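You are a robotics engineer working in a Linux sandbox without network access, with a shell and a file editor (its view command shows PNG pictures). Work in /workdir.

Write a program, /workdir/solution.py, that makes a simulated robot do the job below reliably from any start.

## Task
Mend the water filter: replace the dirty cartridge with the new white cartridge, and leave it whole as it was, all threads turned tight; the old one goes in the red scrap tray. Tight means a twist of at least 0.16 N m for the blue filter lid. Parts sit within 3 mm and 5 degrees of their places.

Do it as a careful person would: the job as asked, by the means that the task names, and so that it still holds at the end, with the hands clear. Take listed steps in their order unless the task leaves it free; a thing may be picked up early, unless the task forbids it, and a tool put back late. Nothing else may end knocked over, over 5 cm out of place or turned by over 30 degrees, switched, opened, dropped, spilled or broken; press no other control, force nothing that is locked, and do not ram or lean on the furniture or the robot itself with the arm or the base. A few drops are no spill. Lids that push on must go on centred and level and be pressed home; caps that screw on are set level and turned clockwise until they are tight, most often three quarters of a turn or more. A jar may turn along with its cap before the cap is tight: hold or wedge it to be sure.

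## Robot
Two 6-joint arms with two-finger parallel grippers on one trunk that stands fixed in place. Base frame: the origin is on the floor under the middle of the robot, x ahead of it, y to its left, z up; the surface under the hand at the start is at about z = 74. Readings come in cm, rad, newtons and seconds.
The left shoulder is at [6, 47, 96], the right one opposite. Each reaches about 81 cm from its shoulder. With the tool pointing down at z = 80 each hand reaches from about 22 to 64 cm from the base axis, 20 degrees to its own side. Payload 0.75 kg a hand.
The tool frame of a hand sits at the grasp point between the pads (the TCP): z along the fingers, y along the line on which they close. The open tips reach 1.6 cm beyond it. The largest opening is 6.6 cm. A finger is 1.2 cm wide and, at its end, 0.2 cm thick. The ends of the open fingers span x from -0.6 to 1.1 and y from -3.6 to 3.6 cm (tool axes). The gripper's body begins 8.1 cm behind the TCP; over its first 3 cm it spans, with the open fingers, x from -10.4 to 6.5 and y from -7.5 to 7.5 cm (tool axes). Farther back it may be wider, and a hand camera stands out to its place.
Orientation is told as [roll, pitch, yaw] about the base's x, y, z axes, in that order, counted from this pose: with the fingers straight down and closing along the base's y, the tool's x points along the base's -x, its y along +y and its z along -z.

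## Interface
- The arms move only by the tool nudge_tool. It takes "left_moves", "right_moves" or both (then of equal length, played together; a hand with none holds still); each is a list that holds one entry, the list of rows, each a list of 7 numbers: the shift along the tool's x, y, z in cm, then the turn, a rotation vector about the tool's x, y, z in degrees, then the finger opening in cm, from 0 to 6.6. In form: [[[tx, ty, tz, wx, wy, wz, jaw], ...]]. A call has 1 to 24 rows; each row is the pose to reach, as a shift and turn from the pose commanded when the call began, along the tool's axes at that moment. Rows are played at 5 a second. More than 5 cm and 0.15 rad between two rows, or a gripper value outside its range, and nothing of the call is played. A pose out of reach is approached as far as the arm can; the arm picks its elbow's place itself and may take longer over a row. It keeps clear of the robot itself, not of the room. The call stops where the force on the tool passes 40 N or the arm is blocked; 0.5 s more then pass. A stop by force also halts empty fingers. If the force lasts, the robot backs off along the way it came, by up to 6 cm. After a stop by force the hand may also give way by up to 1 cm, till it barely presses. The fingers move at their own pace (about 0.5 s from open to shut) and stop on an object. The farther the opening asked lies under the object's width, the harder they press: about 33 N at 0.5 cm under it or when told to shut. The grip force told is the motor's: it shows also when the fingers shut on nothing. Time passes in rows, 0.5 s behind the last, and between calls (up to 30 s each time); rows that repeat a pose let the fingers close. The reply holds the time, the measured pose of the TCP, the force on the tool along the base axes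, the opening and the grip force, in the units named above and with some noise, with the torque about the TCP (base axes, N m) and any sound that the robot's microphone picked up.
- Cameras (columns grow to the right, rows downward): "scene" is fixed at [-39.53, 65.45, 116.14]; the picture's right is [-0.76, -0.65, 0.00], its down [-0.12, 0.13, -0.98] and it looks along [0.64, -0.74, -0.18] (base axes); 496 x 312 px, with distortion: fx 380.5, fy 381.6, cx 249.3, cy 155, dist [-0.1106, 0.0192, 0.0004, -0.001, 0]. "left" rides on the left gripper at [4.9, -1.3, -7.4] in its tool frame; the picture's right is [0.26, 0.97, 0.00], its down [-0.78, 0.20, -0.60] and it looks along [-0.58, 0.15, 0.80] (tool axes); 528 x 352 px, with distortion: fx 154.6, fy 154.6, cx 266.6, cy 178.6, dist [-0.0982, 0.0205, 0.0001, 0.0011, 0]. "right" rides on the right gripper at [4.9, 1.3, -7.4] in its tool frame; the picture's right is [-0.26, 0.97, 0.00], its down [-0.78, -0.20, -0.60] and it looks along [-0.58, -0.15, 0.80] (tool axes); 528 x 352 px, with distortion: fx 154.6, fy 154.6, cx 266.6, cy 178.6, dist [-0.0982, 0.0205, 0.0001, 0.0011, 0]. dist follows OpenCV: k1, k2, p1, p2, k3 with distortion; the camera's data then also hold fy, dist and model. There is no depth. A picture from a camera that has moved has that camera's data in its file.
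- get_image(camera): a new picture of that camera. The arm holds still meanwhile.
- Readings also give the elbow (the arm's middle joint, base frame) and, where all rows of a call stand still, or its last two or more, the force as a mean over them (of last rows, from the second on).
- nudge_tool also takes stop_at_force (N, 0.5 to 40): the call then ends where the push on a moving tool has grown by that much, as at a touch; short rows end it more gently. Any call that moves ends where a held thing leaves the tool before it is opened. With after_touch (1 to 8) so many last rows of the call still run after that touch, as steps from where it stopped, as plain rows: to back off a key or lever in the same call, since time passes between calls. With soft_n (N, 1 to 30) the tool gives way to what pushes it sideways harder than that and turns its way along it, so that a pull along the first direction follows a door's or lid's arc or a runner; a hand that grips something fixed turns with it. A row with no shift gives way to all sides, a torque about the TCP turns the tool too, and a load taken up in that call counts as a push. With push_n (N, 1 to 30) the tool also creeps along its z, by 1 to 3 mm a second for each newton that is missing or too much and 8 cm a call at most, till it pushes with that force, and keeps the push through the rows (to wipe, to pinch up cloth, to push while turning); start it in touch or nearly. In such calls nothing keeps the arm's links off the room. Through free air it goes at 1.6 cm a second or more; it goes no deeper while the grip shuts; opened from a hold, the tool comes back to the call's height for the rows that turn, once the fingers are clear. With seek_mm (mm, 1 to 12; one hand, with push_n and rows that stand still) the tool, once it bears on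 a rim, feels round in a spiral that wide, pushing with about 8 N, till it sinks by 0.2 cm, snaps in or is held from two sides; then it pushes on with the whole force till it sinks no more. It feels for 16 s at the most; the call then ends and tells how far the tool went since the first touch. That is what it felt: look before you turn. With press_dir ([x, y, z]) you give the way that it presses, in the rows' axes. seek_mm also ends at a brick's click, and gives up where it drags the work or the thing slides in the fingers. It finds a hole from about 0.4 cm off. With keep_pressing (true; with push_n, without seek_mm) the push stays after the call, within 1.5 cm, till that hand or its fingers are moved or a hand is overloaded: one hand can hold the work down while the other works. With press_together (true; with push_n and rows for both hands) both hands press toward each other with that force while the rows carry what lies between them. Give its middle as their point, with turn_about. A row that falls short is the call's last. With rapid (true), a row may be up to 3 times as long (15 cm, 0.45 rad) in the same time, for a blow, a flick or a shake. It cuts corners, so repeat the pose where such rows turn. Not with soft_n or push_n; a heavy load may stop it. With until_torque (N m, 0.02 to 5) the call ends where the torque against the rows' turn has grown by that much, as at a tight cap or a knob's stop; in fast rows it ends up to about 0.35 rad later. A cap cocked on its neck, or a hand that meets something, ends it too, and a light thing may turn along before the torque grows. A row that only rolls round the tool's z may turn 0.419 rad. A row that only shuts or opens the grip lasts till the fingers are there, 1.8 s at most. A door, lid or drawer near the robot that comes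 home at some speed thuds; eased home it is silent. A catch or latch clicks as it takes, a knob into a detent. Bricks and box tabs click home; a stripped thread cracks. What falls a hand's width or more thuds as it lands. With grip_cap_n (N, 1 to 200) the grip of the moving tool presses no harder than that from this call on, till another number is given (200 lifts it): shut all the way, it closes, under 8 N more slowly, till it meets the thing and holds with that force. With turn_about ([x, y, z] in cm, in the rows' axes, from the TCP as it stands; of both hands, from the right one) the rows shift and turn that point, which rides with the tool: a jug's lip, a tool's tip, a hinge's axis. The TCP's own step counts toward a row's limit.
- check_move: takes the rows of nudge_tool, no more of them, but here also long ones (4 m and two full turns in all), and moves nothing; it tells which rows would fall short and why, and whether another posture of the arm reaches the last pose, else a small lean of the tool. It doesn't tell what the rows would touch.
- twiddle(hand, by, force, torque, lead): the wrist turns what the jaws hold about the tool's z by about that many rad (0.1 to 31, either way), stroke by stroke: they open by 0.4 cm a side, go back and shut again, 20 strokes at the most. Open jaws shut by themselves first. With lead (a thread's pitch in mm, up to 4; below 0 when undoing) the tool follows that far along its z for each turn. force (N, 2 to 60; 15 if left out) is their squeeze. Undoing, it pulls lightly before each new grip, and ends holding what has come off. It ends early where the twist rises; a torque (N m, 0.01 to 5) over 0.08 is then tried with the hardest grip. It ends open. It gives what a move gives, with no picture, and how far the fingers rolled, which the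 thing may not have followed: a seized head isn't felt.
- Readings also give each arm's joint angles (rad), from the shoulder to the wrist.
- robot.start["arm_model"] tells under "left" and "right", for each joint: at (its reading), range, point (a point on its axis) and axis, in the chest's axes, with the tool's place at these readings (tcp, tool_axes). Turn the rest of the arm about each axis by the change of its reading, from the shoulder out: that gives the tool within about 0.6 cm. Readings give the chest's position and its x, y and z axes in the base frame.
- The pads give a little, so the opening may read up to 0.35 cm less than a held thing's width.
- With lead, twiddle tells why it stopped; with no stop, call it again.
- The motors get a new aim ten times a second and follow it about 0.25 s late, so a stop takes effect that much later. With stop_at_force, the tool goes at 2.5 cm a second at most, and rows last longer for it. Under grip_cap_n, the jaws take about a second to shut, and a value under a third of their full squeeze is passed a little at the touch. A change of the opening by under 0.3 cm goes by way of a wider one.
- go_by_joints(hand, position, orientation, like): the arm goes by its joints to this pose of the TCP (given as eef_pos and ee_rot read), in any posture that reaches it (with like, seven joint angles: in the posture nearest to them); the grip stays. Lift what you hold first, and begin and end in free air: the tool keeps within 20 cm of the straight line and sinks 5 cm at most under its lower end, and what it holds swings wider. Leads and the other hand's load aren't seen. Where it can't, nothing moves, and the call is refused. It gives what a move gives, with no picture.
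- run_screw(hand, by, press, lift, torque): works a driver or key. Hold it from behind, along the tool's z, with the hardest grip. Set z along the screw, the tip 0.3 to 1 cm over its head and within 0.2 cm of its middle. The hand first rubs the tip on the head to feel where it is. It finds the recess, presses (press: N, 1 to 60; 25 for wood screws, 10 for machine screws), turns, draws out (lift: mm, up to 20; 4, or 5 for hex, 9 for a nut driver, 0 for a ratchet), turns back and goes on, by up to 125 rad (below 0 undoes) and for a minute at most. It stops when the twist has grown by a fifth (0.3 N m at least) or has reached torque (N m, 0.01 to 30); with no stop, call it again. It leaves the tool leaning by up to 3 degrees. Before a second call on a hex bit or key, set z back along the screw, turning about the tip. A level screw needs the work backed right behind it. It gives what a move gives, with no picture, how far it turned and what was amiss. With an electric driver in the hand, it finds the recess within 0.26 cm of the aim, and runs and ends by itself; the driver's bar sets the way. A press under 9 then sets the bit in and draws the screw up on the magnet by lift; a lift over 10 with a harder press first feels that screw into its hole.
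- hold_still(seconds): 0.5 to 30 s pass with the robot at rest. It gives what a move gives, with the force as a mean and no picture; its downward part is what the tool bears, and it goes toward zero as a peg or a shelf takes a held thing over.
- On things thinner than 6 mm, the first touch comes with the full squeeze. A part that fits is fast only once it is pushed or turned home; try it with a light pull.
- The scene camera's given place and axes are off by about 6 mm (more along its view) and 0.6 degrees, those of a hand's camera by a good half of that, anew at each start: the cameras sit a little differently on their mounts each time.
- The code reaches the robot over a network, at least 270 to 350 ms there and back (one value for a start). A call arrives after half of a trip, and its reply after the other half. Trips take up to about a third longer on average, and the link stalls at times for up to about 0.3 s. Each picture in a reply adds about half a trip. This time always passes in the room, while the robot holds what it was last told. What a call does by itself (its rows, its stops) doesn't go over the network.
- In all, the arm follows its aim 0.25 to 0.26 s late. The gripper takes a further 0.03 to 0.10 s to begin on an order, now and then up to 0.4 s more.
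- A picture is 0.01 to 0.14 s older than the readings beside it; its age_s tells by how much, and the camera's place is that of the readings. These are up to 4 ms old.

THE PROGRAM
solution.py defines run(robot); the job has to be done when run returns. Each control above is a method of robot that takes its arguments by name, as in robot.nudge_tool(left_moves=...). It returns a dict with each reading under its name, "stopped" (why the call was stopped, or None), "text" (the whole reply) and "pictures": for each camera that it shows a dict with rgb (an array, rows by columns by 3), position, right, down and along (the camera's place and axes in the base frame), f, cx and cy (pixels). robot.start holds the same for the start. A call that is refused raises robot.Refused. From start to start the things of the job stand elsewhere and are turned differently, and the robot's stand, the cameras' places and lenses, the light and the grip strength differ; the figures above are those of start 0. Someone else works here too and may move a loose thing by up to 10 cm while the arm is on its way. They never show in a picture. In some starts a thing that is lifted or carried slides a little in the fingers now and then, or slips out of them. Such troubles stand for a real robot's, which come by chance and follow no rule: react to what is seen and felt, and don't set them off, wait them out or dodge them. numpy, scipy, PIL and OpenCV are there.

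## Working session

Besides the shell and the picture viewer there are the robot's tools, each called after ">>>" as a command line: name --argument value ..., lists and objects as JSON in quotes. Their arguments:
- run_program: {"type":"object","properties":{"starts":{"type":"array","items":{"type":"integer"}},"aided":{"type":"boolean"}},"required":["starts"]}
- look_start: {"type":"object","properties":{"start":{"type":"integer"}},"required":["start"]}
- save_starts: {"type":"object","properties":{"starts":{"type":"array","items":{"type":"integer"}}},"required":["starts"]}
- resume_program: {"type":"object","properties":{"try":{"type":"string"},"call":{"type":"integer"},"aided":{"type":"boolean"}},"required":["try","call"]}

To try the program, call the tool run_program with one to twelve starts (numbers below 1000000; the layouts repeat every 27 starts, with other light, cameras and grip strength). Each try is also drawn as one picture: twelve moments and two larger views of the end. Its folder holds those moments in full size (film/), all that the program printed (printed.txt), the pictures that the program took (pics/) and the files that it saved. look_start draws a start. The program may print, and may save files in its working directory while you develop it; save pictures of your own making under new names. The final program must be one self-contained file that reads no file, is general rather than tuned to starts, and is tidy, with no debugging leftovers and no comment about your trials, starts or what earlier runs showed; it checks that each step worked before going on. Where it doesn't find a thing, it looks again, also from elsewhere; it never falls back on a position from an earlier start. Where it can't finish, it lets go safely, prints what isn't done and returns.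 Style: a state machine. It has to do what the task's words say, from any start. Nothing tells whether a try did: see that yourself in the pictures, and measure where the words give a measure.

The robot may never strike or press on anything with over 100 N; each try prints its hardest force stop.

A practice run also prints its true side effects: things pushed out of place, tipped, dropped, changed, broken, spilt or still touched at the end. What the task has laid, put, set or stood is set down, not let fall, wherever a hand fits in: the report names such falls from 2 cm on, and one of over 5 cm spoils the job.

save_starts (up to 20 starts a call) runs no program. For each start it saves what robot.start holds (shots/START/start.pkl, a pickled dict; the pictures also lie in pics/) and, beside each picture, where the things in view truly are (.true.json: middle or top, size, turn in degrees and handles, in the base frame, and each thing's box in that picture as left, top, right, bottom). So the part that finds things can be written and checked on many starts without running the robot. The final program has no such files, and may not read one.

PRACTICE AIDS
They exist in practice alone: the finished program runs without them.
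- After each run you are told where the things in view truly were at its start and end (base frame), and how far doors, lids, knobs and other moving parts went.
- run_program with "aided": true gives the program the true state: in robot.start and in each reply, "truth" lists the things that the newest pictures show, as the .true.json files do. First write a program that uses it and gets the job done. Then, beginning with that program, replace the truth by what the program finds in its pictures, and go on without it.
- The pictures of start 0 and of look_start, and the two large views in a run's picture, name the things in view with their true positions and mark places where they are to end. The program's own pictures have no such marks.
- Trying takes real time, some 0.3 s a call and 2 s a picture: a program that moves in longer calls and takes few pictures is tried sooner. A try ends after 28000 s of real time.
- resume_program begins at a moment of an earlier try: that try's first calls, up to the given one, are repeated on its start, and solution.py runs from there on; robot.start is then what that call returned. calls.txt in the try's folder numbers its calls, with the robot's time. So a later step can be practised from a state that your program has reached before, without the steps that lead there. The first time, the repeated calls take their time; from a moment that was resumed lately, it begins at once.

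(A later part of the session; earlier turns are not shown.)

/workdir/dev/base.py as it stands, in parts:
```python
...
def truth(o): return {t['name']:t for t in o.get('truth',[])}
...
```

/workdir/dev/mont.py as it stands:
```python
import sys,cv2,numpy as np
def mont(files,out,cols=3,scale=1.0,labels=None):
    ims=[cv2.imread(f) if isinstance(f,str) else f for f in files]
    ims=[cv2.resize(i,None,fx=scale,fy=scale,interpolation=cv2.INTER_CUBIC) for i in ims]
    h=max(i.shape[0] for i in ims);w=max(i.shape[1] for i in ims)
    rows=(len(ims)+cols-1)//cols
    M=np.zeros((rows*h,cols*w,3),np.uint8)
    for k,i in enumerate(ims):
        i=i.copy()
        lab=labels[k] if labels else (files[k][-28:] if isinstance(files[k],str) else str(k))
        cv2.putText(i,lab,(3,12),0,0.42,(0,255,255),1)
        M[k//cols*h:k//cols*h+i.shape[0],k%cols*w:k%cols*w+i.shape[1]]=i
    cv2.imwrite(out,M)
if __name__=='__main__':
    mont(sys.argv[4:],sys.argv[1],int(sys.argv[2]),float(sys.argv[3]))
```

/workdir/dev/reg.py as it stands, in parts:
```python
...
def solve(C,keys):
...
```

View /workdir/view/a.png

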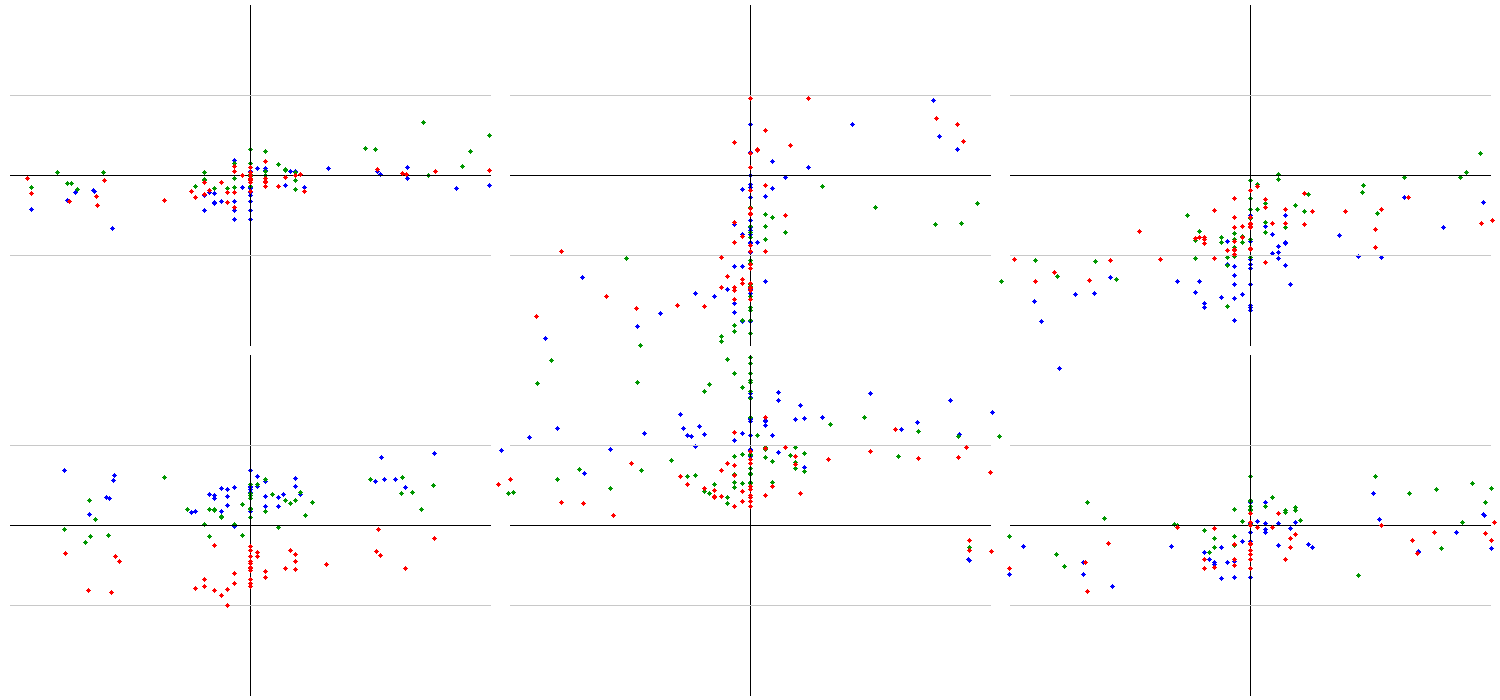

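```bash
cd /workdir; mkdir -p src; cat > src/10_base.py <<'E'
import cv2
import numpy as np
from scipy.optimize import least_squares
from scipy.spatial.transform import Rotation

TABLE = 74.0
OPEN = 6.6
UP = np.array([0.0, 0.0, 1.0])
FINGERS_DOWN = np.diag([-1.0, 1.0, -1.0])
DEG = np.pi / 180


class Trouble(Exception):
    """A step did not work."""


# ---------------------------------------------------------------- geometry

def norm(v):
    return float(np.linalg.norm(v))


def turn(vector):
    return cv2.Rodrigues(np.asarray(vector, float))[0]


def turn_vector(matrix):
    return Rotation.from_matrix(matrix).as_rotvec()


def tool_axes(yaw, lean=0.0):
    """Fingers down, then leaned toward the heading `yaw`."""
    return turn(UP * yaw) @ turn([0, -lean, 0]) @ FINGERS_DOWN


def at(xy, z):
    return np.array([xy[0], xy[1], z], float)


def wrap(angle, period=2 * np.pi):
    return (angle + period / 2) % period - period / 2


def blur(image, sigma):
    return cv2.GaussianBlur(image, (0, 0), sigma)


def sample(image, uv):
    return cv2.remap(image, np.clip(uv, -1e4, 1e4).astype(np.float32), None, cv2.INTER_LINEAR)


E
cat > src/20_arm.py <<'E'
# ---------------------------------------------------------------- arms

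class Chain:
    """The nominal kinematics of an arm."""

    def __init__(self, start, side):
        model = start["arm_model"][side]
        origin, axes = np.array(start["chest position"]), np.array(start["chest axes"])
        self.used = [i for i, axis in enumerate(model["axis"]) if norm(axis) > 0.5]
        self.zero = np.array(model["at"])[self.used]
        self.limits = np.array(model["range"])[self.used]
        self.points = np.array(model["point"])[self.used] @ axes + origin
        self.axes = np.array(model["axis"])[self.used] @ axes
        self.axes /= np.linalg.norm(self.axes, axis=1, keepdims=True)
        self.tcp = np.array(model["tcp"]) @ axes + origin
        self.tool = Rotation.from_matrix((np.array(model["tool_axes"]) @ axes).T).as_matrix()

    def forward(self, q):
        """The tool's place, its axes and the Jacobian."""
        rot, shift, axes, points = np.eye(3), np.zeros(3), [], []
        for axis, point, angle in zip(self.axes, self.points, q - self.zero):
            axes.append(rot @ axis)
            points.append(rot @ point + shift)
            rot = rot @ turn(axis * angle)
            shift = points[-1] - rot @ point
        p = rot @ self.tcp + shift
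        return p, rot @ self.tool, np.vstack([np.cross(axes, p - np.array(points)).T, np.array(axes).T])

    def inverse(self, p, rot, q):
        """The joint angles for a pose, found from q, and by how many cm they miss it."""
        q = np.array(q, float)
        for _ in range(40):
            now, axes, jac = self.forward(q)
            error = np.r_[p - now, 20 * turn_vector(rot @ axes.T)]
            if norm(error) < 1e-3:
                break
            jac[3:] *= 20
            step = np.linalg.solve(jac.T @ jac + 0.2 * np.eye(6), jac.T @ error)
            q = np.clip(q + step / max(1, abs(step).max() / 0.3), *self.limits.T)
        return q, norm(error)


class Arm:
    """An arm with soft, sticky joints, moved by the true pose of its tool."""

    STICKING = np.array([0.10, 0.85, 0.35, 0.12, 0.22, 0.25]) * DEG
    SAG = np.array([0.0, -0.5, -0.3, 0.0, 0.0, 0.0]) * DEG

    def __init__(self, robot, side):
        self.robot, self.side = robot, side
        self.chain = Chain(robot.start, side)
        self.shoulder = self.chain.points[1]
        self.errors = np.zeros(12)  # joint offsets, then shift and turn of the camera on its mount
        self.lag = np.zeros(6)      # by how much each joint's aim leads it
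        self.jaw = OPEN
        self.read(robot.start)
        p, rot, _ = self.chain.forward(self.q)
        view = View(robot.start["pictures"][side])
        self.mount = rot.T @ (view.p - p), rot.T @ view.rot

    def read(self, reply):
        self.reply = reply
        rot = Rotation.from_euler("xyz", reply[self.side + "_ee_rot"]).as_matrix() @ FINGERS_DOWN
        q = np.array(reply[self.side + "_joint angles"])[self.chain.used]
        self.q = self.chain.inverse(np.array(reply[self.side + "_eef_pos"]), rot, q)[0]
        self.opening = reply[self.side + "_opening"]

    def pose(self, q=None):
        return self.chain.forward((self.q if q is None else q) + self.errors[:6])[:2]

    def camera(self, q, errors):
        p, rot, _ = self.chain.forward(q + errors[:6])
        return p + rot @ (self.mount[0] + errors[6:9]), rot @ turn(errors[9:]) @ self.mount[1]

    def joints(self, p, rot, near=None):
        q, miss = self.chain.inverse(p, rot, (self.q if near is None else near) + self.errors[:6])
        return q - self.errors[:6], miss

    def heading(self, p):
        return np.arctan2(p[1] - self.shoulder[1], p[0] - self.shoulder[0])

    def aim(self):
        return self.q + self.lag + self.SAG

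    def play(self, aims, **options):
        """Send joint aims as rows."""
        p0, rot0, _ = self.chain.forward(self.aim())
        rows = []
        for aim in aims:
            p, rot, _ = self.chain.forward(aim)
            rows.append(np.r_[rot0.T @ (p - p0), turn_vector(rot0.T @ rot) / DEG, self.jaw].round(4).tolist())
        self.read(self.robot.nudge_tool(**{self.side + "_moves": [rows]}, **options))
        self.lag = aims[-1] - self.SAG - self.q
        if self.reply["stopped"]:
            self.lag = np.clip(self.lag, -self.STICKING, self.STICKING)
        return self.reply["stopped"]

    def move(self, p, rot, step=3.0, swing=0.11, **options):
        """Go straight to a pose, leading each joint by what its friction holds back."""
        self.lag = np.clip(self.lag, -self.STICKING, self.STICKING)
        p0, rot0 = self.pose()
        spin = turn_vector(rot @ rot0.T)
        count = int(np.ceil(max(norm(p - p0) / step, norm(spin) / swing, 1)))
        q, lag, aims = self.q, self.lag, []
        for part in np.arange(1, count + 1) / count:
            new, miss = self.joints(p0 + (p - p0) * part, turn(spin * part) @ rot0, q)
            if miss > 0.5:
                raise Trouble(f"the {self.side} arm cannot reach {np.round(p, 1)}")
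            share = np.clip((abs(new - q) - 0.05 * DEG / count) / (0.1 * DEG), 0, 1)
            lag = lag + share * (np.sign(new - q) * self.STICKING - lag)
            q = new
            aims.append(q + lag + self.SAG)
        for first in range(0, count, 24):
            if self.play(aims[first:first + 24], **options):
                break
        return self.reply["stopped"]

    def settle(self, p, rot, point=(0, 0, 0), within=0.08, height=0.25, tries=8):
        """Correct the pose until a point of the tool is where that pose would have it."""
        goal = p + rot @ point
        for _ in range(tries):
            now, axes = self.pose()
            error = goal - now - axes @ point
            if norm(error[:2]) < within and abs(error[2]) < height and norm(turn_vector(rot @ axes.T)) < 1.2 * DEG:
                return True
            self.move(p, rot)
        return False

    def grip(self, jaw, **options):
        self.jaw = jaw
        self.play([self.aim()] * 3, **options)
        return self.opening

    def look(self):
        return View(self.robot.get_image(camera=self.side)["pictures"][self.side], self)


E
cat > src/30_view.py <<'E'
# ---------------------------------------------------------------- pictures

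class View:
    """A picture and the pose of its camera."""

    def __init__(self, picture, arm=None):
        self.rgb = np.asarray(picture["rgb"], np.float32)
        self.p = np.array(picture["position"], float)
        self.rot = Rotation.from_matrix(np.stack([picture[k] for k in ("right", "down", "along")], 1)).as_matrix()
        self.focal = np.array([picture["f"], picture.get("fy", picture["f"])])
        self.centre = np.array([picture["cx"], picture["cy"]])
        self.dist = np.array(picture.get("dist", np.zeros(5)), float)
        self.arm = arm
        if arm:
            tool = self.rot @ arm.mount[1].T
            self.q = arm.chain.inverse(self.p - tool @ arm.mount[0], tool, arm.q)[0]
            self.opening = arm.opening
            self.p, self.rot = arm.camera(self.q, arm.errors)

    def project(self, points):
        local = (points - self.p) @ self.rot
        depth = np.maximum(local[..., 2], 1e-3)
        x, y = local[..., 0] / depth, local[..., 1] / depth
        r2 = np.minimum(x * x + y * y, 9)
        k1, k2, p1, p2, k3 = self.dist
        gain = 1 + r2 * (k1 + r2 * (k2 + r2 * k3))
        return np.stack([x * gain + 2 * p1 * x * y + p2 * (r2 + 2 * x * x),
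                         y * gain + 2 * p2 * x * y + p1 * (r2 + 2 * y * y)], -1) * self.focal + self.centre

    def correct(self, change):
        self.p, self.rot = self.p + change[:3], turn(change[3:]) @ self.rot

    def off_model(self, errors=None):
        """Shift and turn from where the arm's model puts the camera."""
        p, rot = self.arm.camera(self.q, self.arm.errors if errors is None else errors)
        return np.r_[self.p - p, turn_vector(self.rot @ rot.T)]


def plane(xs, ys, z):
    x, y = np.meshgrid(xs, ys, indexing="ij")
    return np.stack([x, y, np.full_like(x, z)], -1)


class Table:
    """A map of the table's grain. Matching pictures on it tells the cameras' true poses and the arms' errors."""

    PER_CM, CELL = 4, 20
    GRID = plane(np.arange(15, 85, 1 / PER_CM), np.arange(-60, 40, 1 / PER_CM), TABLE)
    CELLS = GRID[CELL // 2::CELL, CELL // 2::CELL]
    ERROR_WEIGHT = 1 / np.r_[np.array([0.7, 0.7, 0.8, 2.5, 2.5, 2.5]) * DEG, [0.4] * 3, [0.4 * DEG] * 3] ** 2
    POSE_WEIGHT = 1 / np.r_[[0.04] * 3, [0.06 * DEG] * 3] ** 2
    ROUGH_WEIGHT = 1 / np.r_[[0.6] * 3, [3 * DEG] * 3] ** 2

    def __init__(self, arms):
        self.arms, self.views, self.map = arms, [], None

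    def grain(self, view):
        """The fine pattern of the wood as seen from straight above, and where the view shows it."""
        if not hasattr(view, "wood"):
            r, g, b = cv2.split(blur(view.rgb, 1.2) + 2)
            wood = ((r > 70) & (r > 1.35 * b) & (g > 1.12 * b) & (r < 2.1 * g) & (r > 1.05 * g)).astype(np.uint8)
            wood = cv2.erode(cv2.dilate(wood, np.ones((3, 3))), np.ones((9, 9)), borderValue=0)
            view.wood = np.dstack([np.log(view.rgb @ np.float32([0.3, 0.55, 0.15]) + 10), wood])
        light, seen = cv2.split(sample(view.wood, view.project(self.GRID)))
        ray = self.GRID - view.p
        seen = ((seen > 0.99) & (np.hypot(ray[..., 0], ray[..., 1]) < -1.5 * ray[..., 2])).astype(np.float32)
        fine, wide = (blur(light * seen, sigma) / (blur(seen, sigma) + 1e-4) for sigma in (0.8, 3.5))
        return (fine - wide) * seen, seen

    @staticmethod
    def flow(view, points):
        """How table points seen by fixed pixels move with the camera's shift and turn."""
        ray = points - view.p
        shift = np.tile(np.eye(2, 3), (len(points), 1, 1))
        shift[:, :, 2] = -ray[:, :2] / ray[:, 2:]
        return np.concatenate([shift, np.cross(ray[:, None], shift)], 2)

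    def match(self, first, second):
        """Places where two patterns agree, the small shifts between them there and their weights."""
        def total(image):
            return cv2.resize(image, self.CELLS.shape[1::-1], interpolation=cv2.INTER_AREA) * self.CELL ** 2

        both = cv2.erode(first[1] * second[1], np.ones((3, 3)))
        gx, gy = (g * both * self.PER_CM for g in np.gradient((first[0] + second[0]) / 2))
        a, b = first[0] * both, second[0] * both
        count = total(both)
        good = (count > 0.3 * self.CELL ** 2) & (total(a * b) > 0.45 * np.sqrt(total(a * a) * total(b * b) + 1e-9))
        tensor = np.stack([total(u * v)[good] for u in (gx, gy) for v in (gx, gy)], 1).reshape(-1, 2, 2)
        spread = np.linalg.inv(tensor + 1e-6 * np.eye(2))
        shifts = np.einsum("nij,nj->ni", spread, np.stack([total(g * (b - a))[good] for g in (gx, gy)], 1))
        noise = 12 * total((b - a) ** 2)[good] / count[good] + 1e-5
        return self.CELLS[good], shifts, np.linalg.inv(spread * noise[:, None, None] + 0.02 ** 2 * np.eye(2))

    @staticmethod
    def normal_equations(jac, shifts, weights, guess):
        rest = shifts + jac @ guess
        misfit = np.einsum("ni,nij,nj->n", rest, weights, rest)
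        weighted = jac.transpose(0, 2, 1) @ (weights / (1 + misfit / max(6, 3 * np.median(misfit)))[:, None, None])
        return (weighted @ jac).sum(0), (weighted @ shifts[..., None]).sum(0)[:, 0]

    def search(self, view, reach):
        """Bring a view that lies up to `reach` cm off onto the map; tells how well they then agree."""
        pattern, seen = self.grain(view)
        far, half = int(reach * self.PER_CM), 18
        padded = np.pad(self.map[0], far)
        points, scores = [], []
        for i in range(half, seen.shape[0] - half, half):
            for j in range(half, seen.shape[1] - half, half):
                patch = np.s_[i - half:i + half, j - half:j + half]
                if seen[patch].mean() < 0.6 or self.map[1][patch].mean() < 0.4:
                    continue
                around = padded[i - half:i + half + 2 * far, j - half:j + half + 2 * far]
                own = (pattern[patch] ** 2).sum() + 1e-6
                other = np.maximum(cv2.matchTemplate(around ** 2, seen[patch], cv2.TM_CCORR), 0) + 0.1 * own
                scores.append(cv2.matchTemplate(around, pattern[patch], cv2.TM_CCORR) / np.sqrt(own * other))
                points.append(self.GRID[i, j])
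        count = len(points)
        if count < 5:
            return 0.0
        scores = np.maximum(scores, 0.01) ** 2
        jac = self.flow(view, np.array(points))
        peaks = np.stack(np.unravel_index(scores.reshape(count, -1).argmax(1), scores.shape[1:]), 1)
        odds = scores.max((1, 2)).astype(float) ** 2
        picks = np.random.default_rng(0).choice(count, (3000, 4), p=odds / odds.sum())
        a = jac[picks].reshape(-1, 8, 6).transpose(0, 2, 1) / 0.15
        b = (peaks[picks].reshape(-1, 8, 1) - far) / self.PER_CM / 0.15
        guesses = np.linalg.solve(a @ a.transpose(0, 2, 1) + np.diag(self.ROUGH_WEIGHT), a @ b)[..., 0]
        cells = np.clip(np.rint(np.einsum("nij,kj->kni", jac, guesses) * self.PER_CM).astype(int) + far, 0, 2 * far)
        agreement = scores[np.arange(count), cells[..., 0], cells[..., 1]].mean(1)
        view.correct(guesses[agreement.argmax()])
        return agreement.max()

    def add(self, view):
        """Take a view into the map, if it fits."""
        view.p, view.rot = view.arm.camera(view.q, view.arm.errors)
        if self.views:
            self.search(view, 8)
            if self.search(view, 2) < 0.25:
                return False
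        self.views.append(view)
        self.adjust(2)
        return True

    def adjust(self, rounds):
        """Fit all the map's views and both arms' errors together."""
        count = len(self.views)
        size = 6 * count + 12 * len(self.arms)
        slots = np.arange(6 * count).reshape(count, 6)
        arm_slots = dict(zip(self.arms, np.arange(6 * count, size).reshape(-1, 12)))
        for _ in range(rounds):
            base, pull = np.zeros((size, size)), np.zeros(size)
            for arm, index in arm_slots.items():
                base[index, index] += self.ERROR_WEIGHT
                pull[index] += self.ERROR_WEIGHT * arm.errors
            for view, slot in zip(self.views, slots):
                off = view.off_model()
                slopes = [(view.off_model(view.arm.errors + d) - off) / 1e-4 for d in np.eye(12) * 1e-4]
                jac, index = np.hstack([np.eye(6), np.transpose(slopes)]), np.r_[slot, arm_slots[view.arm]]
                base[np.ix_(index, index)] += jac.T * self.POSE_WEIGHT @ jac
                pull[index] += jac.T * self.POSE_WEIGHT @ off
            grains = [self.grain(view) for view in self.views]
            pairs = []
            for i in range(count):
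                for j in range(i):
                    points, shifts, weights = self.match(grains[i], grains[j])
                    if len(points) > 5:
                        jac = np.concatenate([self.flow(self.views[i], points), -self.flow(self.views[j], points)], 2)
                        pairs.append((np.r_[slots[i], slots[j]], jac, shifts, weights * 2 / count))
            change = np.zeros(size)
            for _ in range(4):
                matrix, vector = base.copy(), pull.copy()
                for index, *pair in pairs:
                    block, part = self.normal_equations(*pair, change[index])
                    matrix[np.ix_(index, index)] += block
                    vector[index] += part
                change = -np.linalg.solve(matrix, vector)
            for view, slot in zip(self.views, slots):
                view.correct(change[slot])
            for arm, index in arm_slots.items():
                arm.errors = arm.errors + change[index]
        pattern, seen = np.sum([self.grain(view) for view in self.views], 0)
        self.map = pattern / np.maximum(seen, 1), np.minimum(seen, 1)

    def place(self, view):
        """Refine the pose of a view from a calibrated arm."""
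        weight = self.POSE_WEIGHT / 9
        for _ in range(4):
            points, shifts, weights = self.match(self.grain(view), self.map)
            if len(points) < 10:
                break
            jac, change = self.flow(view, points), np.zeros(6)
            for _ in range(4):
                matrix, vector = self.normal_equations(jac, shifts, weights, change)
                change = -np.linalg.solve(matrix + np.diag(weight), vector + weight * view.off_model())
            view.correct(change)
        return view


E
cat > dev/off.py <<'E'
"offline helpers"
import glob,pickle,sys,time,types
sys.path.insert(0,'/workdir/dev')
from mont import mont
for _f in sorted(glob.glob('/workdir/src/[1-8]*.py')): exec(compile(open(_f).read(),_f,'exec'))
np.set_printoptions(precision=2,suppress=True,linewidth=200)
def load(run):
    L=pickle.load(open(f'{run}/log.pkl','rb'));rob=types.SimpleNamespace(start=L[0][2])
    arms={s:Arm(rob,s) for s in('right','left')};V={}
    for i,(n,k,o) in enumerate(L):
        if 'clock' in o:
            for a in arms.values(): a.read(o)
        for c,p in o['pictures'].items():
            v=View(p,arms.get(c));v.truth={t['name']:t for t in o.get('truth',[])};v.i=i;V[i if i else c]=v
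    return L,arms,V
E
python3 - <<'E'
import sys;sys.path.insert(0,'dev')
from off import *
ims=[]
for s in (3,7,11):
    L,arms,V=load(f'runs/004_start{s}');T=Table(list(arms.values()));t=time.time()
    print([T.add(V[k]) for k in ('right',10,12,14,18,20,24,'left',2,4)]);T.adjust(3);print(time.time()-t)
    for a in arms.values():print(a.errors[:6]/DEG,a.errors[6:9],a.errors[9:]/DEG)
    for k,v in V.items():
        if v.arm and v not in T.views:
            v.p,v.rot=v.arm.camera(v.q,v.arm.errors);T.place(v)
    print(np.abs([v.off_model()*[1,1,1,57,57,57] for v in V.values() if v.arm is arms['right']]).max(0))
    for a in arms.values():a.robot=None
    pickle.dump((arms,V,T),open(f'runs/004_start{s}/cal.pkl','wb'))
    for k in (36,45,2):
        v=V[k];a=v.arm;mp=a.mount[0]+a.errors[6:9];mr=turn(a.errors[9:])@a.mount[1];R=v.rot@mr.T;p=v.p-R@mp
        im=cv2.resize(v.rgb[110:200,195:335,::-1].astype(np.uint8),None,fx=4,fy=4,interpolation=cv2.INTER_CUBIC)
        for x in(-.6,.6):
            for y in(-1,1):
                u=(v.project(p+R@[x,y*v.opening/2,1.6])-[195,110]+.5)*4-.5;cv2.circle(im,tuple(np.rint(u).astype(int)),2,(0,255,0),-1)
        ims.append(im)
mont(ims,'view/a.png',3)
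E
```

```text
[True, True, True, True, True, True, True, True, True, True]
3.243234634399414
[-0.79  0.07 -0.13  1.35 -0.21 -1.3 ] [0.14 0.23 0.19] [-0.46 -0.4  -0.05]
[ 0.17 -0.12  0.14  0.03 -2.05 -3.42] [-0.16  0.23  0.14] [0.09 0.03 0.07]
[0.06 0.05 0.05 0.07 0.05 0.06]
[True, True, True, True, True, True, True, True, True, True]
3.028661012649536
[ 0.04  0.06  0.1  -0.27  1.21  1.15] [ 0.24  0.27 -0.52] [ 0.42 -0.24  0.01]
[ 0.14  0.3  -0.36 -0.01  1.42  2.  ] [ 0.49 -0.24 -0.68] [-0.31 -0.11 -0.04]
[0.04 0.04 0.05 0.08 0.1  0.05]
[True, True, True, True, True, True, True, True, True, True]
3.2376818656921387
[ 0.93  0.4  -0.1  -3.56  0.99 -0.52] [-0.61 -0.08  0.25] [ 0.11 -0.36 -0.02]
[ 0.27 -0.27 -0.34  0.63 -0.52  1.39] [ 0.02 -0.04 -0.24] [-0.08  0.25 -0.03]
[0.06 0.07 0.1  0.1  0.1  0.11]
```

View /workdir/view/a.png

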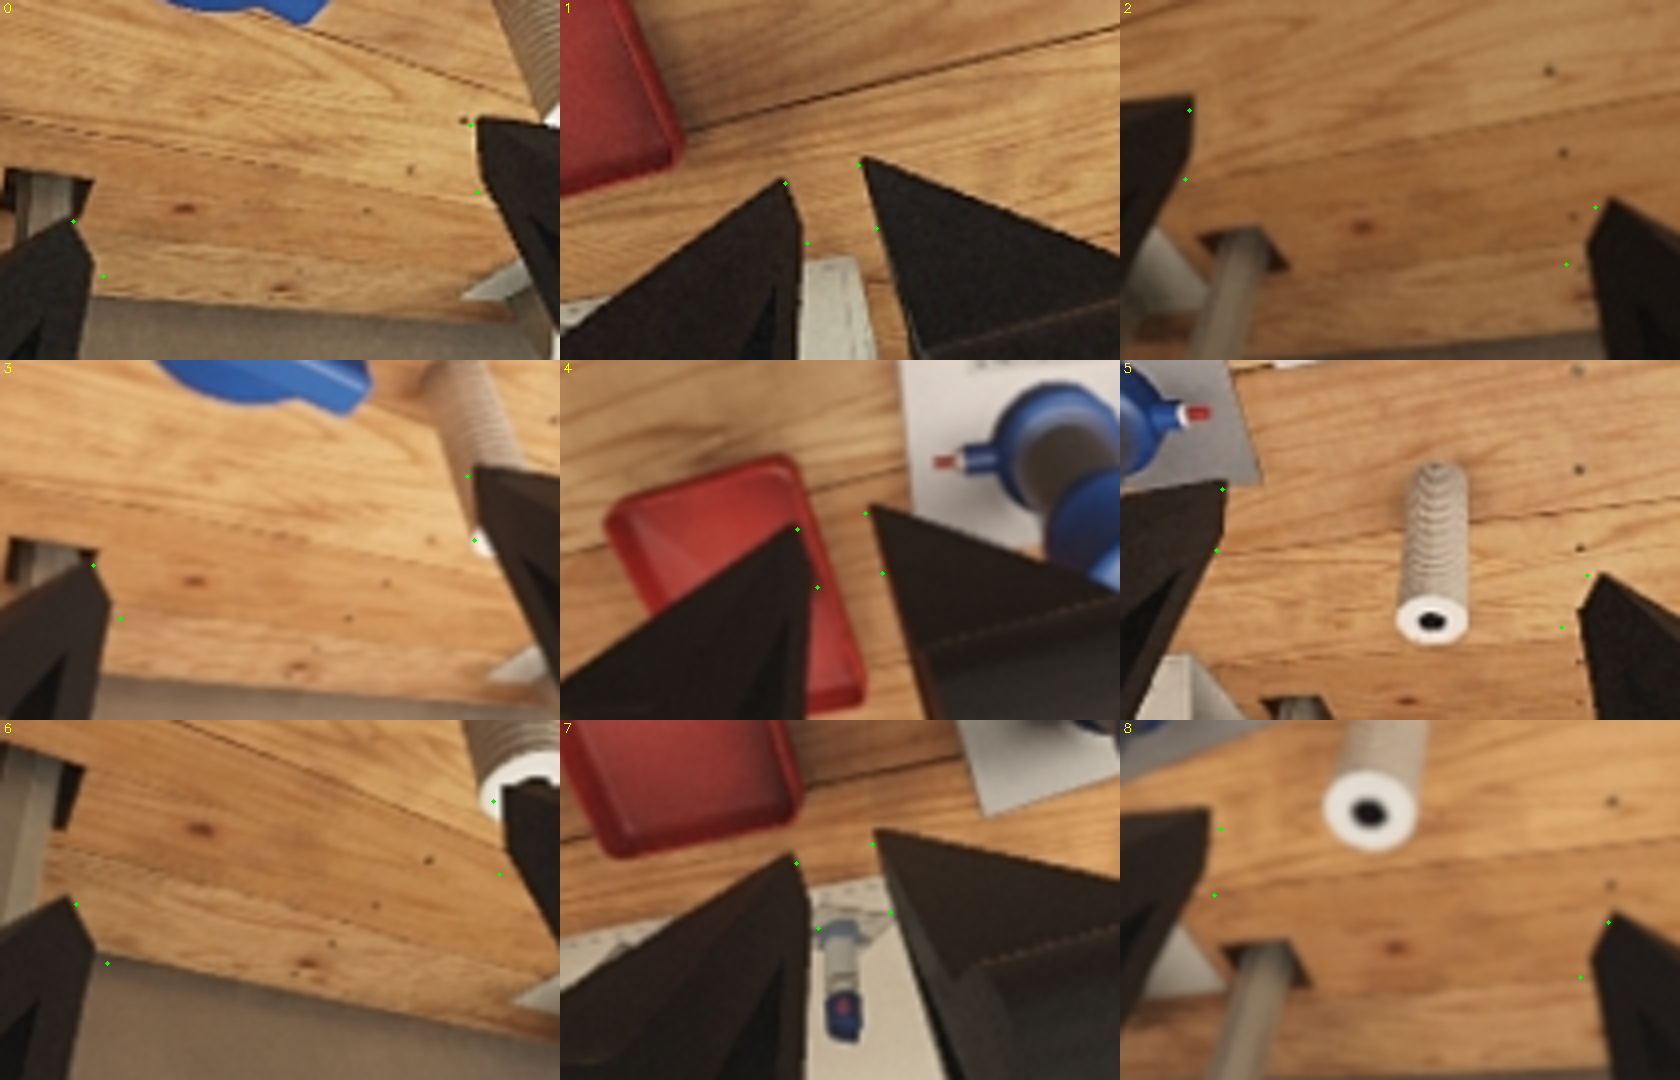

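```bash
cd /workdir; cat > src/40_fit.py <<'E'
# ---------------------------------------------------------------- fitting shapes to outlines

def rings(*profile):
    """Points on circles about the z axis, each given as (radius, z)."""
    angles = np.linspace(0, 2 * np.pi, 48, endpoint=False)
    return np.vstack([np.c_[r * np.cos(angles), r * np.sin(angles), np.full(48, z)] for r, z in profile])


def box(half_x, half_y, low, high):
    return np.array([[x, y, z] for x in (-half_x, half_x) for y in (-half_y, half_y) for z in (low, high)])


def silhouette(view, points):
    """The corners of a convex body's outline, as indices."""
    local = (points - view.p) @ view.rot
    flat = local[:, :2] / np.maximum(local[:, 2:], 0.3)
    return cv2.convexHull(flat.astype(np.float32), returnPoints=False)[:, 0]


def outline(view, points, spacing=2.0):
    """Evenly spaced points of a convex body's outline: their weights on the corners, pixels and outward normals."""
    corners = silhouette(view, points)
    corners = np.r_[corners, corners[0]]
    steps = np.linalg.norm(np.diff(view.project(points[corners]), axis=0), axis=1)
    way = np.r_[0, np.cumsum(np.clip(steps, 1e-6, 400))]
    where = np.interp(np.arange(0, way[-1], spacing), way, np.arange(len(way)))
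    edge = np.minimum(where.astype(int), len(steps) - 1)
    mix = np.zeros((len(where), len(points)))
    mix[np.arange(len(edge)), corners[edge]] += 1 - (where - edge)
    mix[np.arange(len(edge)), corners[edge + 1]] += where - edge
    uv = view.project(mix @ points)
    along = view.project(mix @ points + 1e-3 * (points[corners[edge + 1]] - points[corners[edge]])) - uv
    normals = along[:, ::-1] * [1, -1] / (np.linalg.norm(along, axis=1, keepdims=True) + 1e-12)
    return mix, uv, normals


def cover(view, bodies, margin=0):
    """The pixels that convex bodies take up."""
    mask = np.zeros(view.rgb.shape[:2], np.uint8)
    for body in bodies:
        cv2.fillPoly(mask, [np.rint(np.clip(outline(view, body, 4.0)[1], -2000, 2000)).astype(np.int32)], 1)
    return cv2.dilate(mask, np.ones((2 * margin + 1,) * 2)).astype(np.float32)


def clear_pixels(view):
    """The pixels that the hand's own fingers leave free."""
    p, rot = view.tool()
    gap = view.opening / 2
    finger = np.array([[x, gap + y, z] for z, half, thick in ((1.7, 0.65, 0.3), (-3.5, 1.6, 3.6), (-6.5, 1.9, 3.6))
                       for x in (-half, half) for y in (0, thick)])
    return 1 - cover(view, [p + finger * [1, side, 1] @ rot.T for side in (-1, 1)], 2)


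def find_edges(image, free, uv, normals, reach, contrast):
    """How far along each normal the image falls most steeply, and whether it does so clearly."""
    offsets = np.arange(-reach - 1.5, reach + 1.6, 0.5)
    line = uv[:, None] + normals[:, None] * offsets[:, None]
    values, usable = sample(image, line), sample(free, line) > 0.99
    fall = (values[:, :-4] - values[:, 4:]) * (usable[:, :-4] & usable[:, 4:])
    best = 1 + fall[:, 1:-1].argmax(1)
    before, peak, after = (fall[np.arange(len(uv)), best + k] for k in (-1, 0, 1))
    shift = offsets[2 + best] + 0.25 * (after - before) / np.maximum(2 * peak - before - after, 1e-6)
    return shift, (peak > contrast) & (peak >= np.maximum(before, after)) & (np.minimum(before, after) > 0)


def fit_outline(views, shape, guess, spread, reaches=(6, 3, 2), contrast=8):
    """Fit the numbers of a shape to its edges in the views.

    shape(numbers) lists (points, colour, solid): a convex body, the weights on red, green and blue that make it
    brighter than its surroundings, and whether it hides the other bodies' edges. A colour of None only hides.
    Gives the numbers and the share of the visible outline that lies on an edge.
    """
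    guess = numbers = np.array(guess, float)
    for reach in reaches:
        found, visible = [], 0
        parts = shape(numbers)
        for view in views:
            clear = clear_pixels(view)
            for k, (points, colour, _) in enumerate(parts):
                if colour is None:
                    continue
                free = clear * (1 - cover(view, [part[0] for i, part in enumerate(parts) if part[2] and i != k], 1))
                mix, uv, normals = outline(view, points)
                shift, good = find_edges(blur(view.rgb @ np.float32(colour), 0.7), free, uv, normals, reach, contrast)
                visible += (sample(cv2.erode(free, np.ones((3, 3))), uv[None]) > 0.99).sum()
                found.append((view, k, mix[good], (uv + normals * shift[:, None])[good], normals[good]))

        def misses(x):
            bodies = shape(x)
            gaps = [((view.project(mix @ bodies[k][0]) - uv) * normals).sum(1) for view, k, mix, uv, normals in found]
            return np.concatenate(gaps + [0.5 * (x - guess) / spread])

        result = least_squares(misses, numbers, loss="cauchy", f_scale=max(0.5, reach / 5), x_scale=spread, max_nfev=20)
        numbers = result.x
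    return numbers, (abs(result.fun[:-len(guess)]) < 1).sum() / max(visible, 20)


E
cat >> dev/off.py <<'E'
def draw(v,parts,size=70,scale=4,centre=None):
    c=np.rint(v.project(np.vstack([p[0] for p in parts]).mean(0) if centre is None else centre)).astype(int)
    M=np.float32([[scale,0,-(c[0]-size)*scale],[0,scale,-(c[1]-size)*scale]])
    im=cv2.warpAffine(v.rgb[...,::-1].astype(np.uint8),M,(2*size*scale,)*2,flags=cv2.INTER_CUBIC)
    for p in parts:
        for u in outline(v,p[0],3.)[1]: cv2.circle(im,tuple(np.rint(np.clip((u-c+size)*scale,-9999,9999)).astype(int).tolist()),1,(0,255,0),-1)
    if v.arm:
        m=cv2.warpAffine(clear_pixels(v),M,(2*size*scale,)*2);im[abs(m-.5)<.15]=(0,0,255)
    return im
E
python3 - <<'E'
s=open('/workdir/src/30_view.py').read()
s=s.replace('''    def correct(self, change):''','''    def tool(self):
        """The pose of the tool that carries the camera."""
        rot = self.rot @ (turn(self.arm.errors[9:]) @ self.arm.mount[1]).T
        return self.p - rot @ (self.arm.mount[0] + self.arm.errors[6:9]), rot

    def correct(self, change):''')
open('/workdir/src/30_view.py','w').write(s)
E
python3 - <<'E'
import sys;sys.path.insert(0,'dev')
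from off import *
ims=[];BLUE=(-1,0,1)
for s in (3,7,11):
    arms,V,T=pickle.load(open(f'runs/004_start{s}/cal.pkl','rb'))
    t=V[20].truth['blue filter lid'];yaw=(t['yaw']+90)*DEG
    def shape(x):
        o=at(x,0);R=turn(UP*x[2])
        return [(o+rings((x[3],86.6),(x[3],x[4])),BLUE,1),(o+box(x[5],x[6],91,93.4)@R.T,BLUE,1),(o+rings((x[7],74.4),(x[7],77.2)),BLUE,1),(o+rings((2.5,77),(2.8,86)),None,0),(o+box(.9,6,75,76.8)@R.T,None,1)]
    vs=[V[k] for k in (10,12,14,16,18,20,24,26,28,34,38)]
    x,q=fit_outline(vs,shape,[*t['centre'][:2],yaw,2.95,91,.55,2.3,3.4],[1,1,.1,.2,.5,.2,.3,.3],(10,5,3,2,2))
    print(x,q,t['centre'],yaw)
    ims+=[draw(V[k],shape(x),60) for k in(12,24,34)]
    t=V['left'].truth['white cartridge']
    def top(x): return [(x[:3]+rings((x[3],0)),(0,0,1),0),(x[:3]+rings((x[4],0)),(0,0,-1),0)]
    vs=[V[k] for k in (12,14,18,24,26,2,4)]
    x,q=fit_outline(vs,top,[*t['centre'][:2],86.2,1.9,.75],[1,1,.5,.2,.2],(6,5,3,2,2));print(x,q,t['centre'])
    ims.append(draw(V[4],top(x),60))
mont(ims,'view/a.png',4,.9)
E
```

```text
[ 31.65 -19.42  -0.15   2.86  91.39   0.52   2.24   3.31] 0.8488783943329398 [31.3, -19.4, 89.7] -0.15707963267948966
[37.86  2.87 86.19  1.95  0.79] 0.9969788519637462 [37.4, 2.9, 80.1]
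[ 47.81 -12.02  -0.13   2.84  91.36   0.52   2.2    3.29] 0.8279457768508863 [48.3, -12.0, 89.7] -0.13962634015954636
[57.75  6.65 86.14  1.99  0.69] 0.9885057471264368 [58.2, 6.7, 80.1]
[ 42.73 -10.03   0.16   2.86  91.42   0.52   2.28   3.3 ] 0.8554987212276215 [42.9, -9.7, 89.7] 0.15707963267948966
[47.67  4.22 86.26  1.98  0.74] 1.0034364261168385 [47.8, 4.6, 80.1]
```

View /workdir/view/a.png

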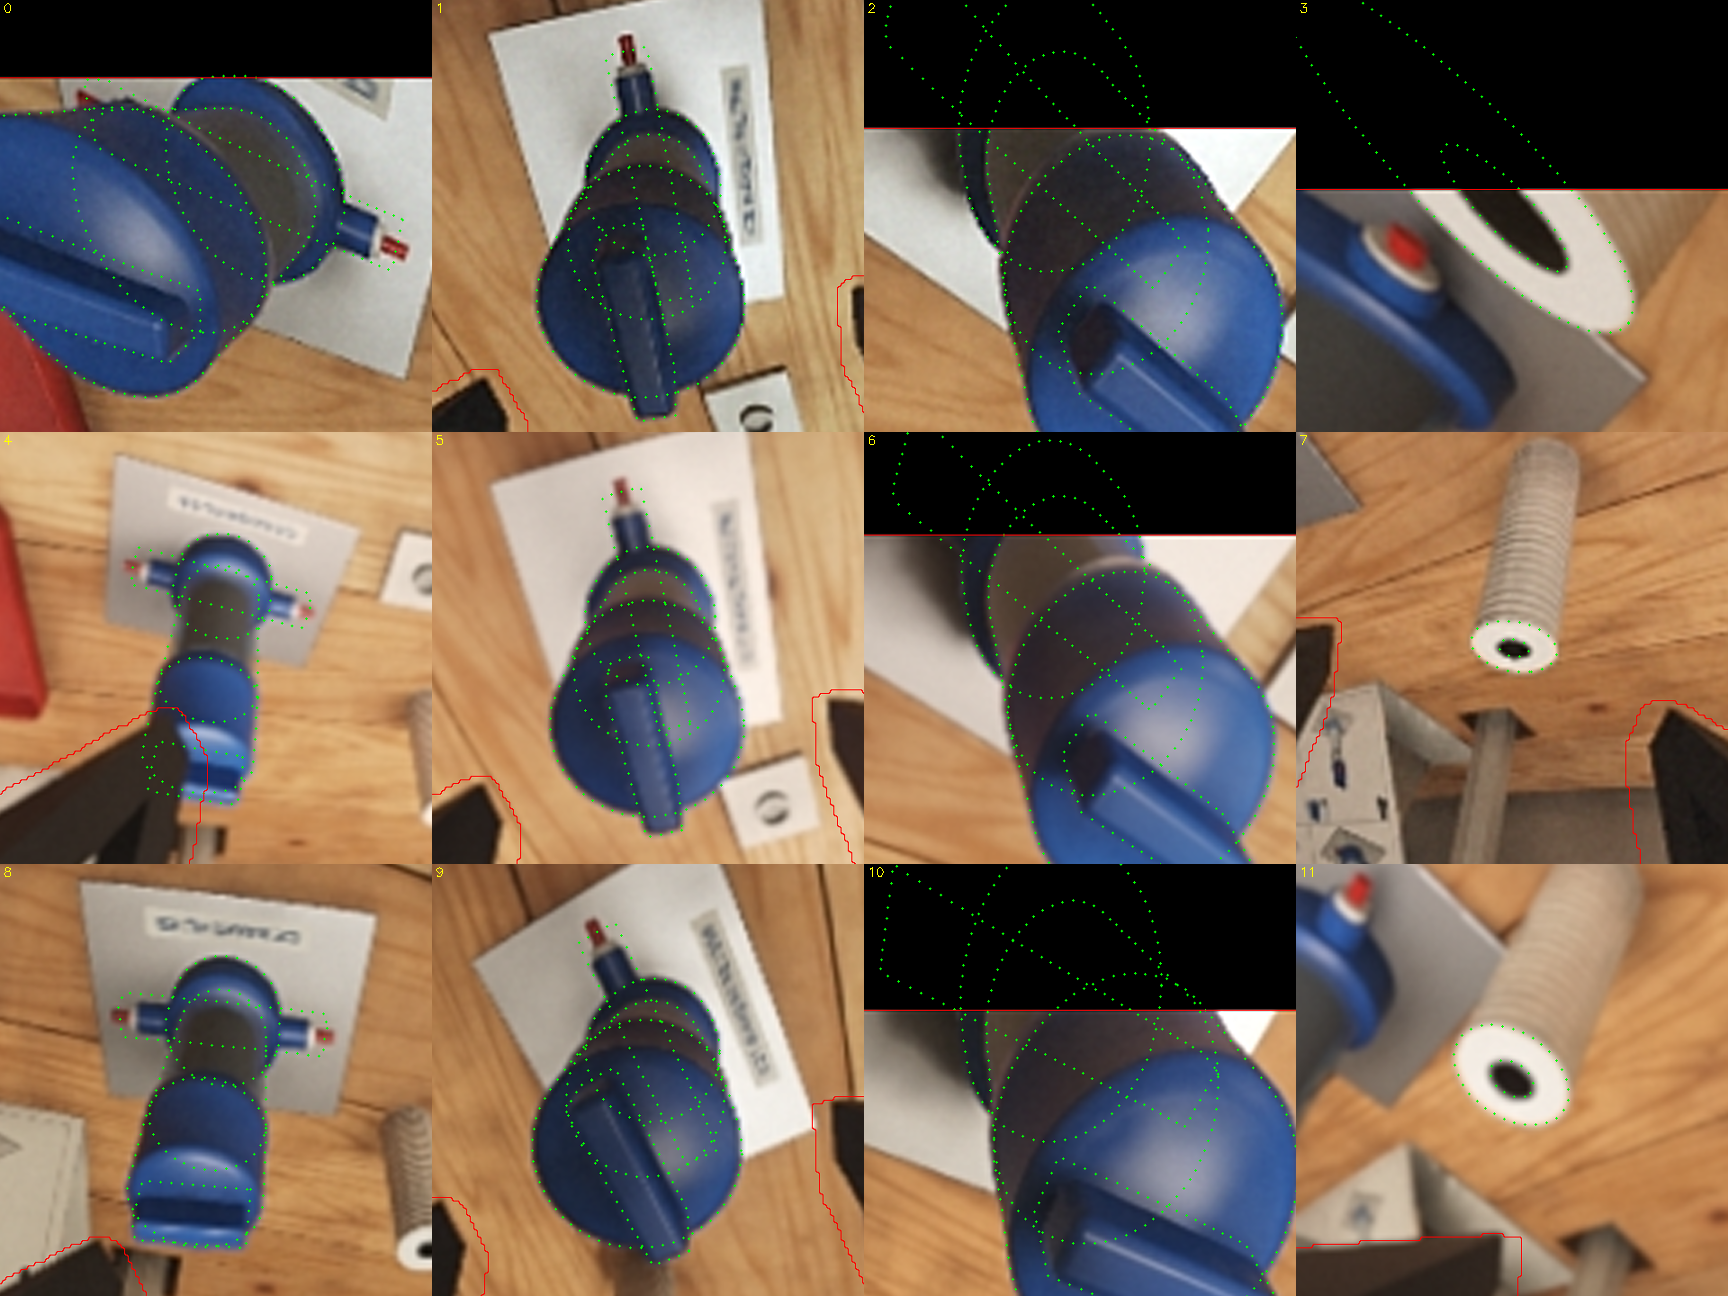

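```bash
cd /workdir; cat > dev/rec.py <<'E'
import pickle
LOG=[]
np.set_printoptions(precision=2,suppress=True,linewidth=200)
class Rec:
    def __init__(s,robot):
        s.r=robot; s.start=robot.start; s.Refused=robot.Refused; LOG.append(('start',{},robot.start)); s.T={}; s.note(robot.start)
    def note(s,o): s.T.update({t['name']:t for t in o.get('truth',[])})
    def __getattr__(s,n):
        def f(**k):
            o=getattr(s.r,n)(**k); LOG.append((n,k,o)); s.note(o); return o
        return f
OUT=[]
def log(*a): OUT.append(f'[{len(LOG)-1}] '+' '.join(map(str,a)))
def save(**k):
    pickle.dump(LOG,open('log.pkl','wb'));open('dev.txt','w').write('\n'.join(OUT)+'\n');pickle.dump(k,open('state.pkl','wb'))
E
cat > dev/ecommon.py <<'E'
BLUE=(-1,0,1)
def tr(r,*names):
    return ' | '.join('%s %s y%s t%s'%(n[:5],t.get('centre'),t.get('yaw'),t.get('tilt')) for k in names for n,t in r.T.items() if k in n and 'pizza' not in n)
def st(A):
    p,R=A.pose();o=A.reply;s=A.side
    extra=[l for l in o['text'].split('\n') if not l.startswith(('left_','right_','chest','clock')) and 'joints allow' not in l]
    return '%s %s F%s Tz%s j%.2f/%s %s %s'%(p,Rotation.from_matrix(R@FINGERS_DOWN).as_euler('xyz',degrees=True).round(1),o[s+'_ft_force'],o[s+'_ft_torque'][2],A.opening,o[s+'_grasp_force'],o['stopped'] or '',extra or '')
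def fshape(x):
    o=at(x,0);R=turn(UP*x[2])
    return [(o+rings((2.86,86.6),(2.86,91.4)),BLUE,1),(o+box(2.25,.52,91,93.4)@R.T,BLUE,1),(o+rings((3.3,74.4),(3.3,77.2)),BLUE,1),(o+box(6,.9,75,76.8)@R.T,None,1)]
def setup(r):
    A=Arm(r,'right');L=Arm(r,'left');T=Table([A,L])
    for a in (A,L): T.add(View(r.start['pictures'][a.side],a))
    L.move(np.array([40,14,103.]),tool_axes(-.7,.4));T.add(L.look())
    L.move(np.array([30,24,106.]),tool_axes(-.7,.2));T.add(L.look())
    t=r.T['blue filter lid'];h=np.array(t['centre']);yaw=wrap(t['yaw']*DEG+np.pi/2,np.pi)-np.pi/2
    for p,y,l in (([40,-30,105],.5,.3),([34,-8,104],.8,.3),([48,-20,104],.7,.5),(at(h-1,99),1.5,0),(at(h-1,99),0,0),(at(h-1,99),yaw,0)):
        A.move(np.array(p,float),tool_axes(y,l));T.add(A.look())
    T.adjust(3)
    x,q=fit_outline([v for v in T.views if v.arm is A],fshape,[h[0],h[1],yaw],[1,1,.1],(10,5,3,2));log('lid',x,q,A.errors[:6]/DEG,A.errors[6:9])
    return A,L,T,x
E
cat > dev/e3.py <<'E'
def run(robot):
    r=Rec(robot);A=L=None
    try:
        A,L,T,x=setup(r);yaw=x[2]
        A.jaw=3.5
        for z in (96.5,93.6):
            for k in range(4):
                A.move(at(x,z),tool_axes(yaw),step=1.5);log(st(A))
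        A.look()
        A.grip(0);log('grip',st(A),tr(r,'lid','housing'))
        for k in range(1,11):
            A.move(at(x,93.6+k*.03),tool_axes(yaw+k*28*DEG));log(st(A),tr(r,'lid','housing'))
        A.look();r.get_image(camera='scene')
        for k in range(1,4):
            A.move(at(x,93.9+k*.4),tool_axes(yaw+280*DEG));log('lift',st(A),tr(r,'lid','housing'))
        A.look();r.get_image(camera='scene')
    finally: save(errors={a.side:a.errors for a in (A,L) if a})
E
cat > dev/mk.sh <<'E'
cat src/[1-4]*.py dev/rec.py dev/ecommon.py dev/$1.py > solution.py
E
sh dev/mk.sh e3
```

```text
(no output)
```

>>> run_program --starts '[11]' --aided true

```text
start 11: the program ran to its end; ended at 63 s after 43 calls; force stops 0; side effects: wf lid is still touched; picture: runs/005_start11/film.png
truly, at the start (base frame, cm): water filter housing middle [42.9, -9.7, 80.5], turned -81.0 degrees; white cartridge middle [47.8, 4.6, 80.1], turned -99.0 degrees; blue filter lid middle [42.9, -9.7, 89.7], turned -81.0 degrees; dirty cartridge middle [42.9, -9.7, 83.7], turned -81.0 degrees; scrap tray top [39.0, -32.0, 74.4], turned -90.0 degrees; red scrap tray middle [39.0, -32.0, 75.5], turned -90.0 degrees; leaflet middle [62.9, -39.1, 87.3], turned -89.0 degrees; cap holder middle [30.0, 2.0, 75.1], turned -90.0 degrees; brown pizza box lid flap middle [40.5, 26.2, 74.1], turned to 0.0 degrees (shut 90.0, open 0.0)
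truly, at the end (base frame, cm): water filter housing middle [43.2, -9.9, 82.2], turned -174.0 degrees; white cartridge middle [47.8, 4.6, 80.1], turned -99.0 degrees; blue filter lid middle [43.1, -9.8, 91.5], turned -163.0 degrees; dirty cartridge middle [43.2, -9.8, 85.4], turned -174.0 degrees; scrap tray top [39.0, -32.0, 74.4], turned -90.0 degrees; cap holder middle [30.0, 2.0, 75.1], turned -90.0 degrees; red scrap tray middle [39.0, -32.0, 75.5], turned -90.0 degrees; brown pizza box lid flap middle [40.5, 26.2, 74.1], turned to 0.0 degrees (shut 90.0, open 0.0); brown pizza box right lid wing middle [29.2, 37.7, 74.1], turned to 0.0 degrees (shut 90.0, open 0.0); brown pizza box lid middle [40.5, 38.0, 74.1], turned to 0.0 degrees (shut 90.0, open 0.0); leaflet middle [62.9, -39.1, 87.3], turned -89.0 degrees; brown pizza box left lid wing middle [51.8, 37.7, 74.1], turned to 0.0 degrees (shut 90.0, open 0.0); brown pizza box right back ear middle [28.2, 50.4, 74.1], turned to 0.0 degrees (shut 90.0, open 0.0); brown pizza box back wall middle [40.5, 50.3, 74.1], turned to -0.0 degrees (shut 90.0, open 0.0)
truly, parts that move: brown pizza box lid flap turns from 90 (shut) to 0 (open) degrees: 0 at the start, 0 to 0 on the way, 0 at the end; brown pizza box lid turns from 90 (shut) to 0 (open) degrees: 0 at the start, 0 to 0 on the way, 0 at the end; brown pizza box right lid wing turns from 90 (shut) to 0 (open) degrees: 0 at the start, 0 to 0 on the way, 0 at the end; brown pizza box left lid wing turns from 90 (shut) to 0 (open) degrees: 0 at the start, 0 to 0 on the way, 0 at the end; brown pizza box back wall turns from 90 (shut) to 0 (open) degrees: -0 at the start, -0 to -0 on the way, -0 at the end; brown pizza box right back ear turns from 90 (shut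) to 0 (open) degrees: 0 at the start, 0 to 0 on the way, 0 at the end
```

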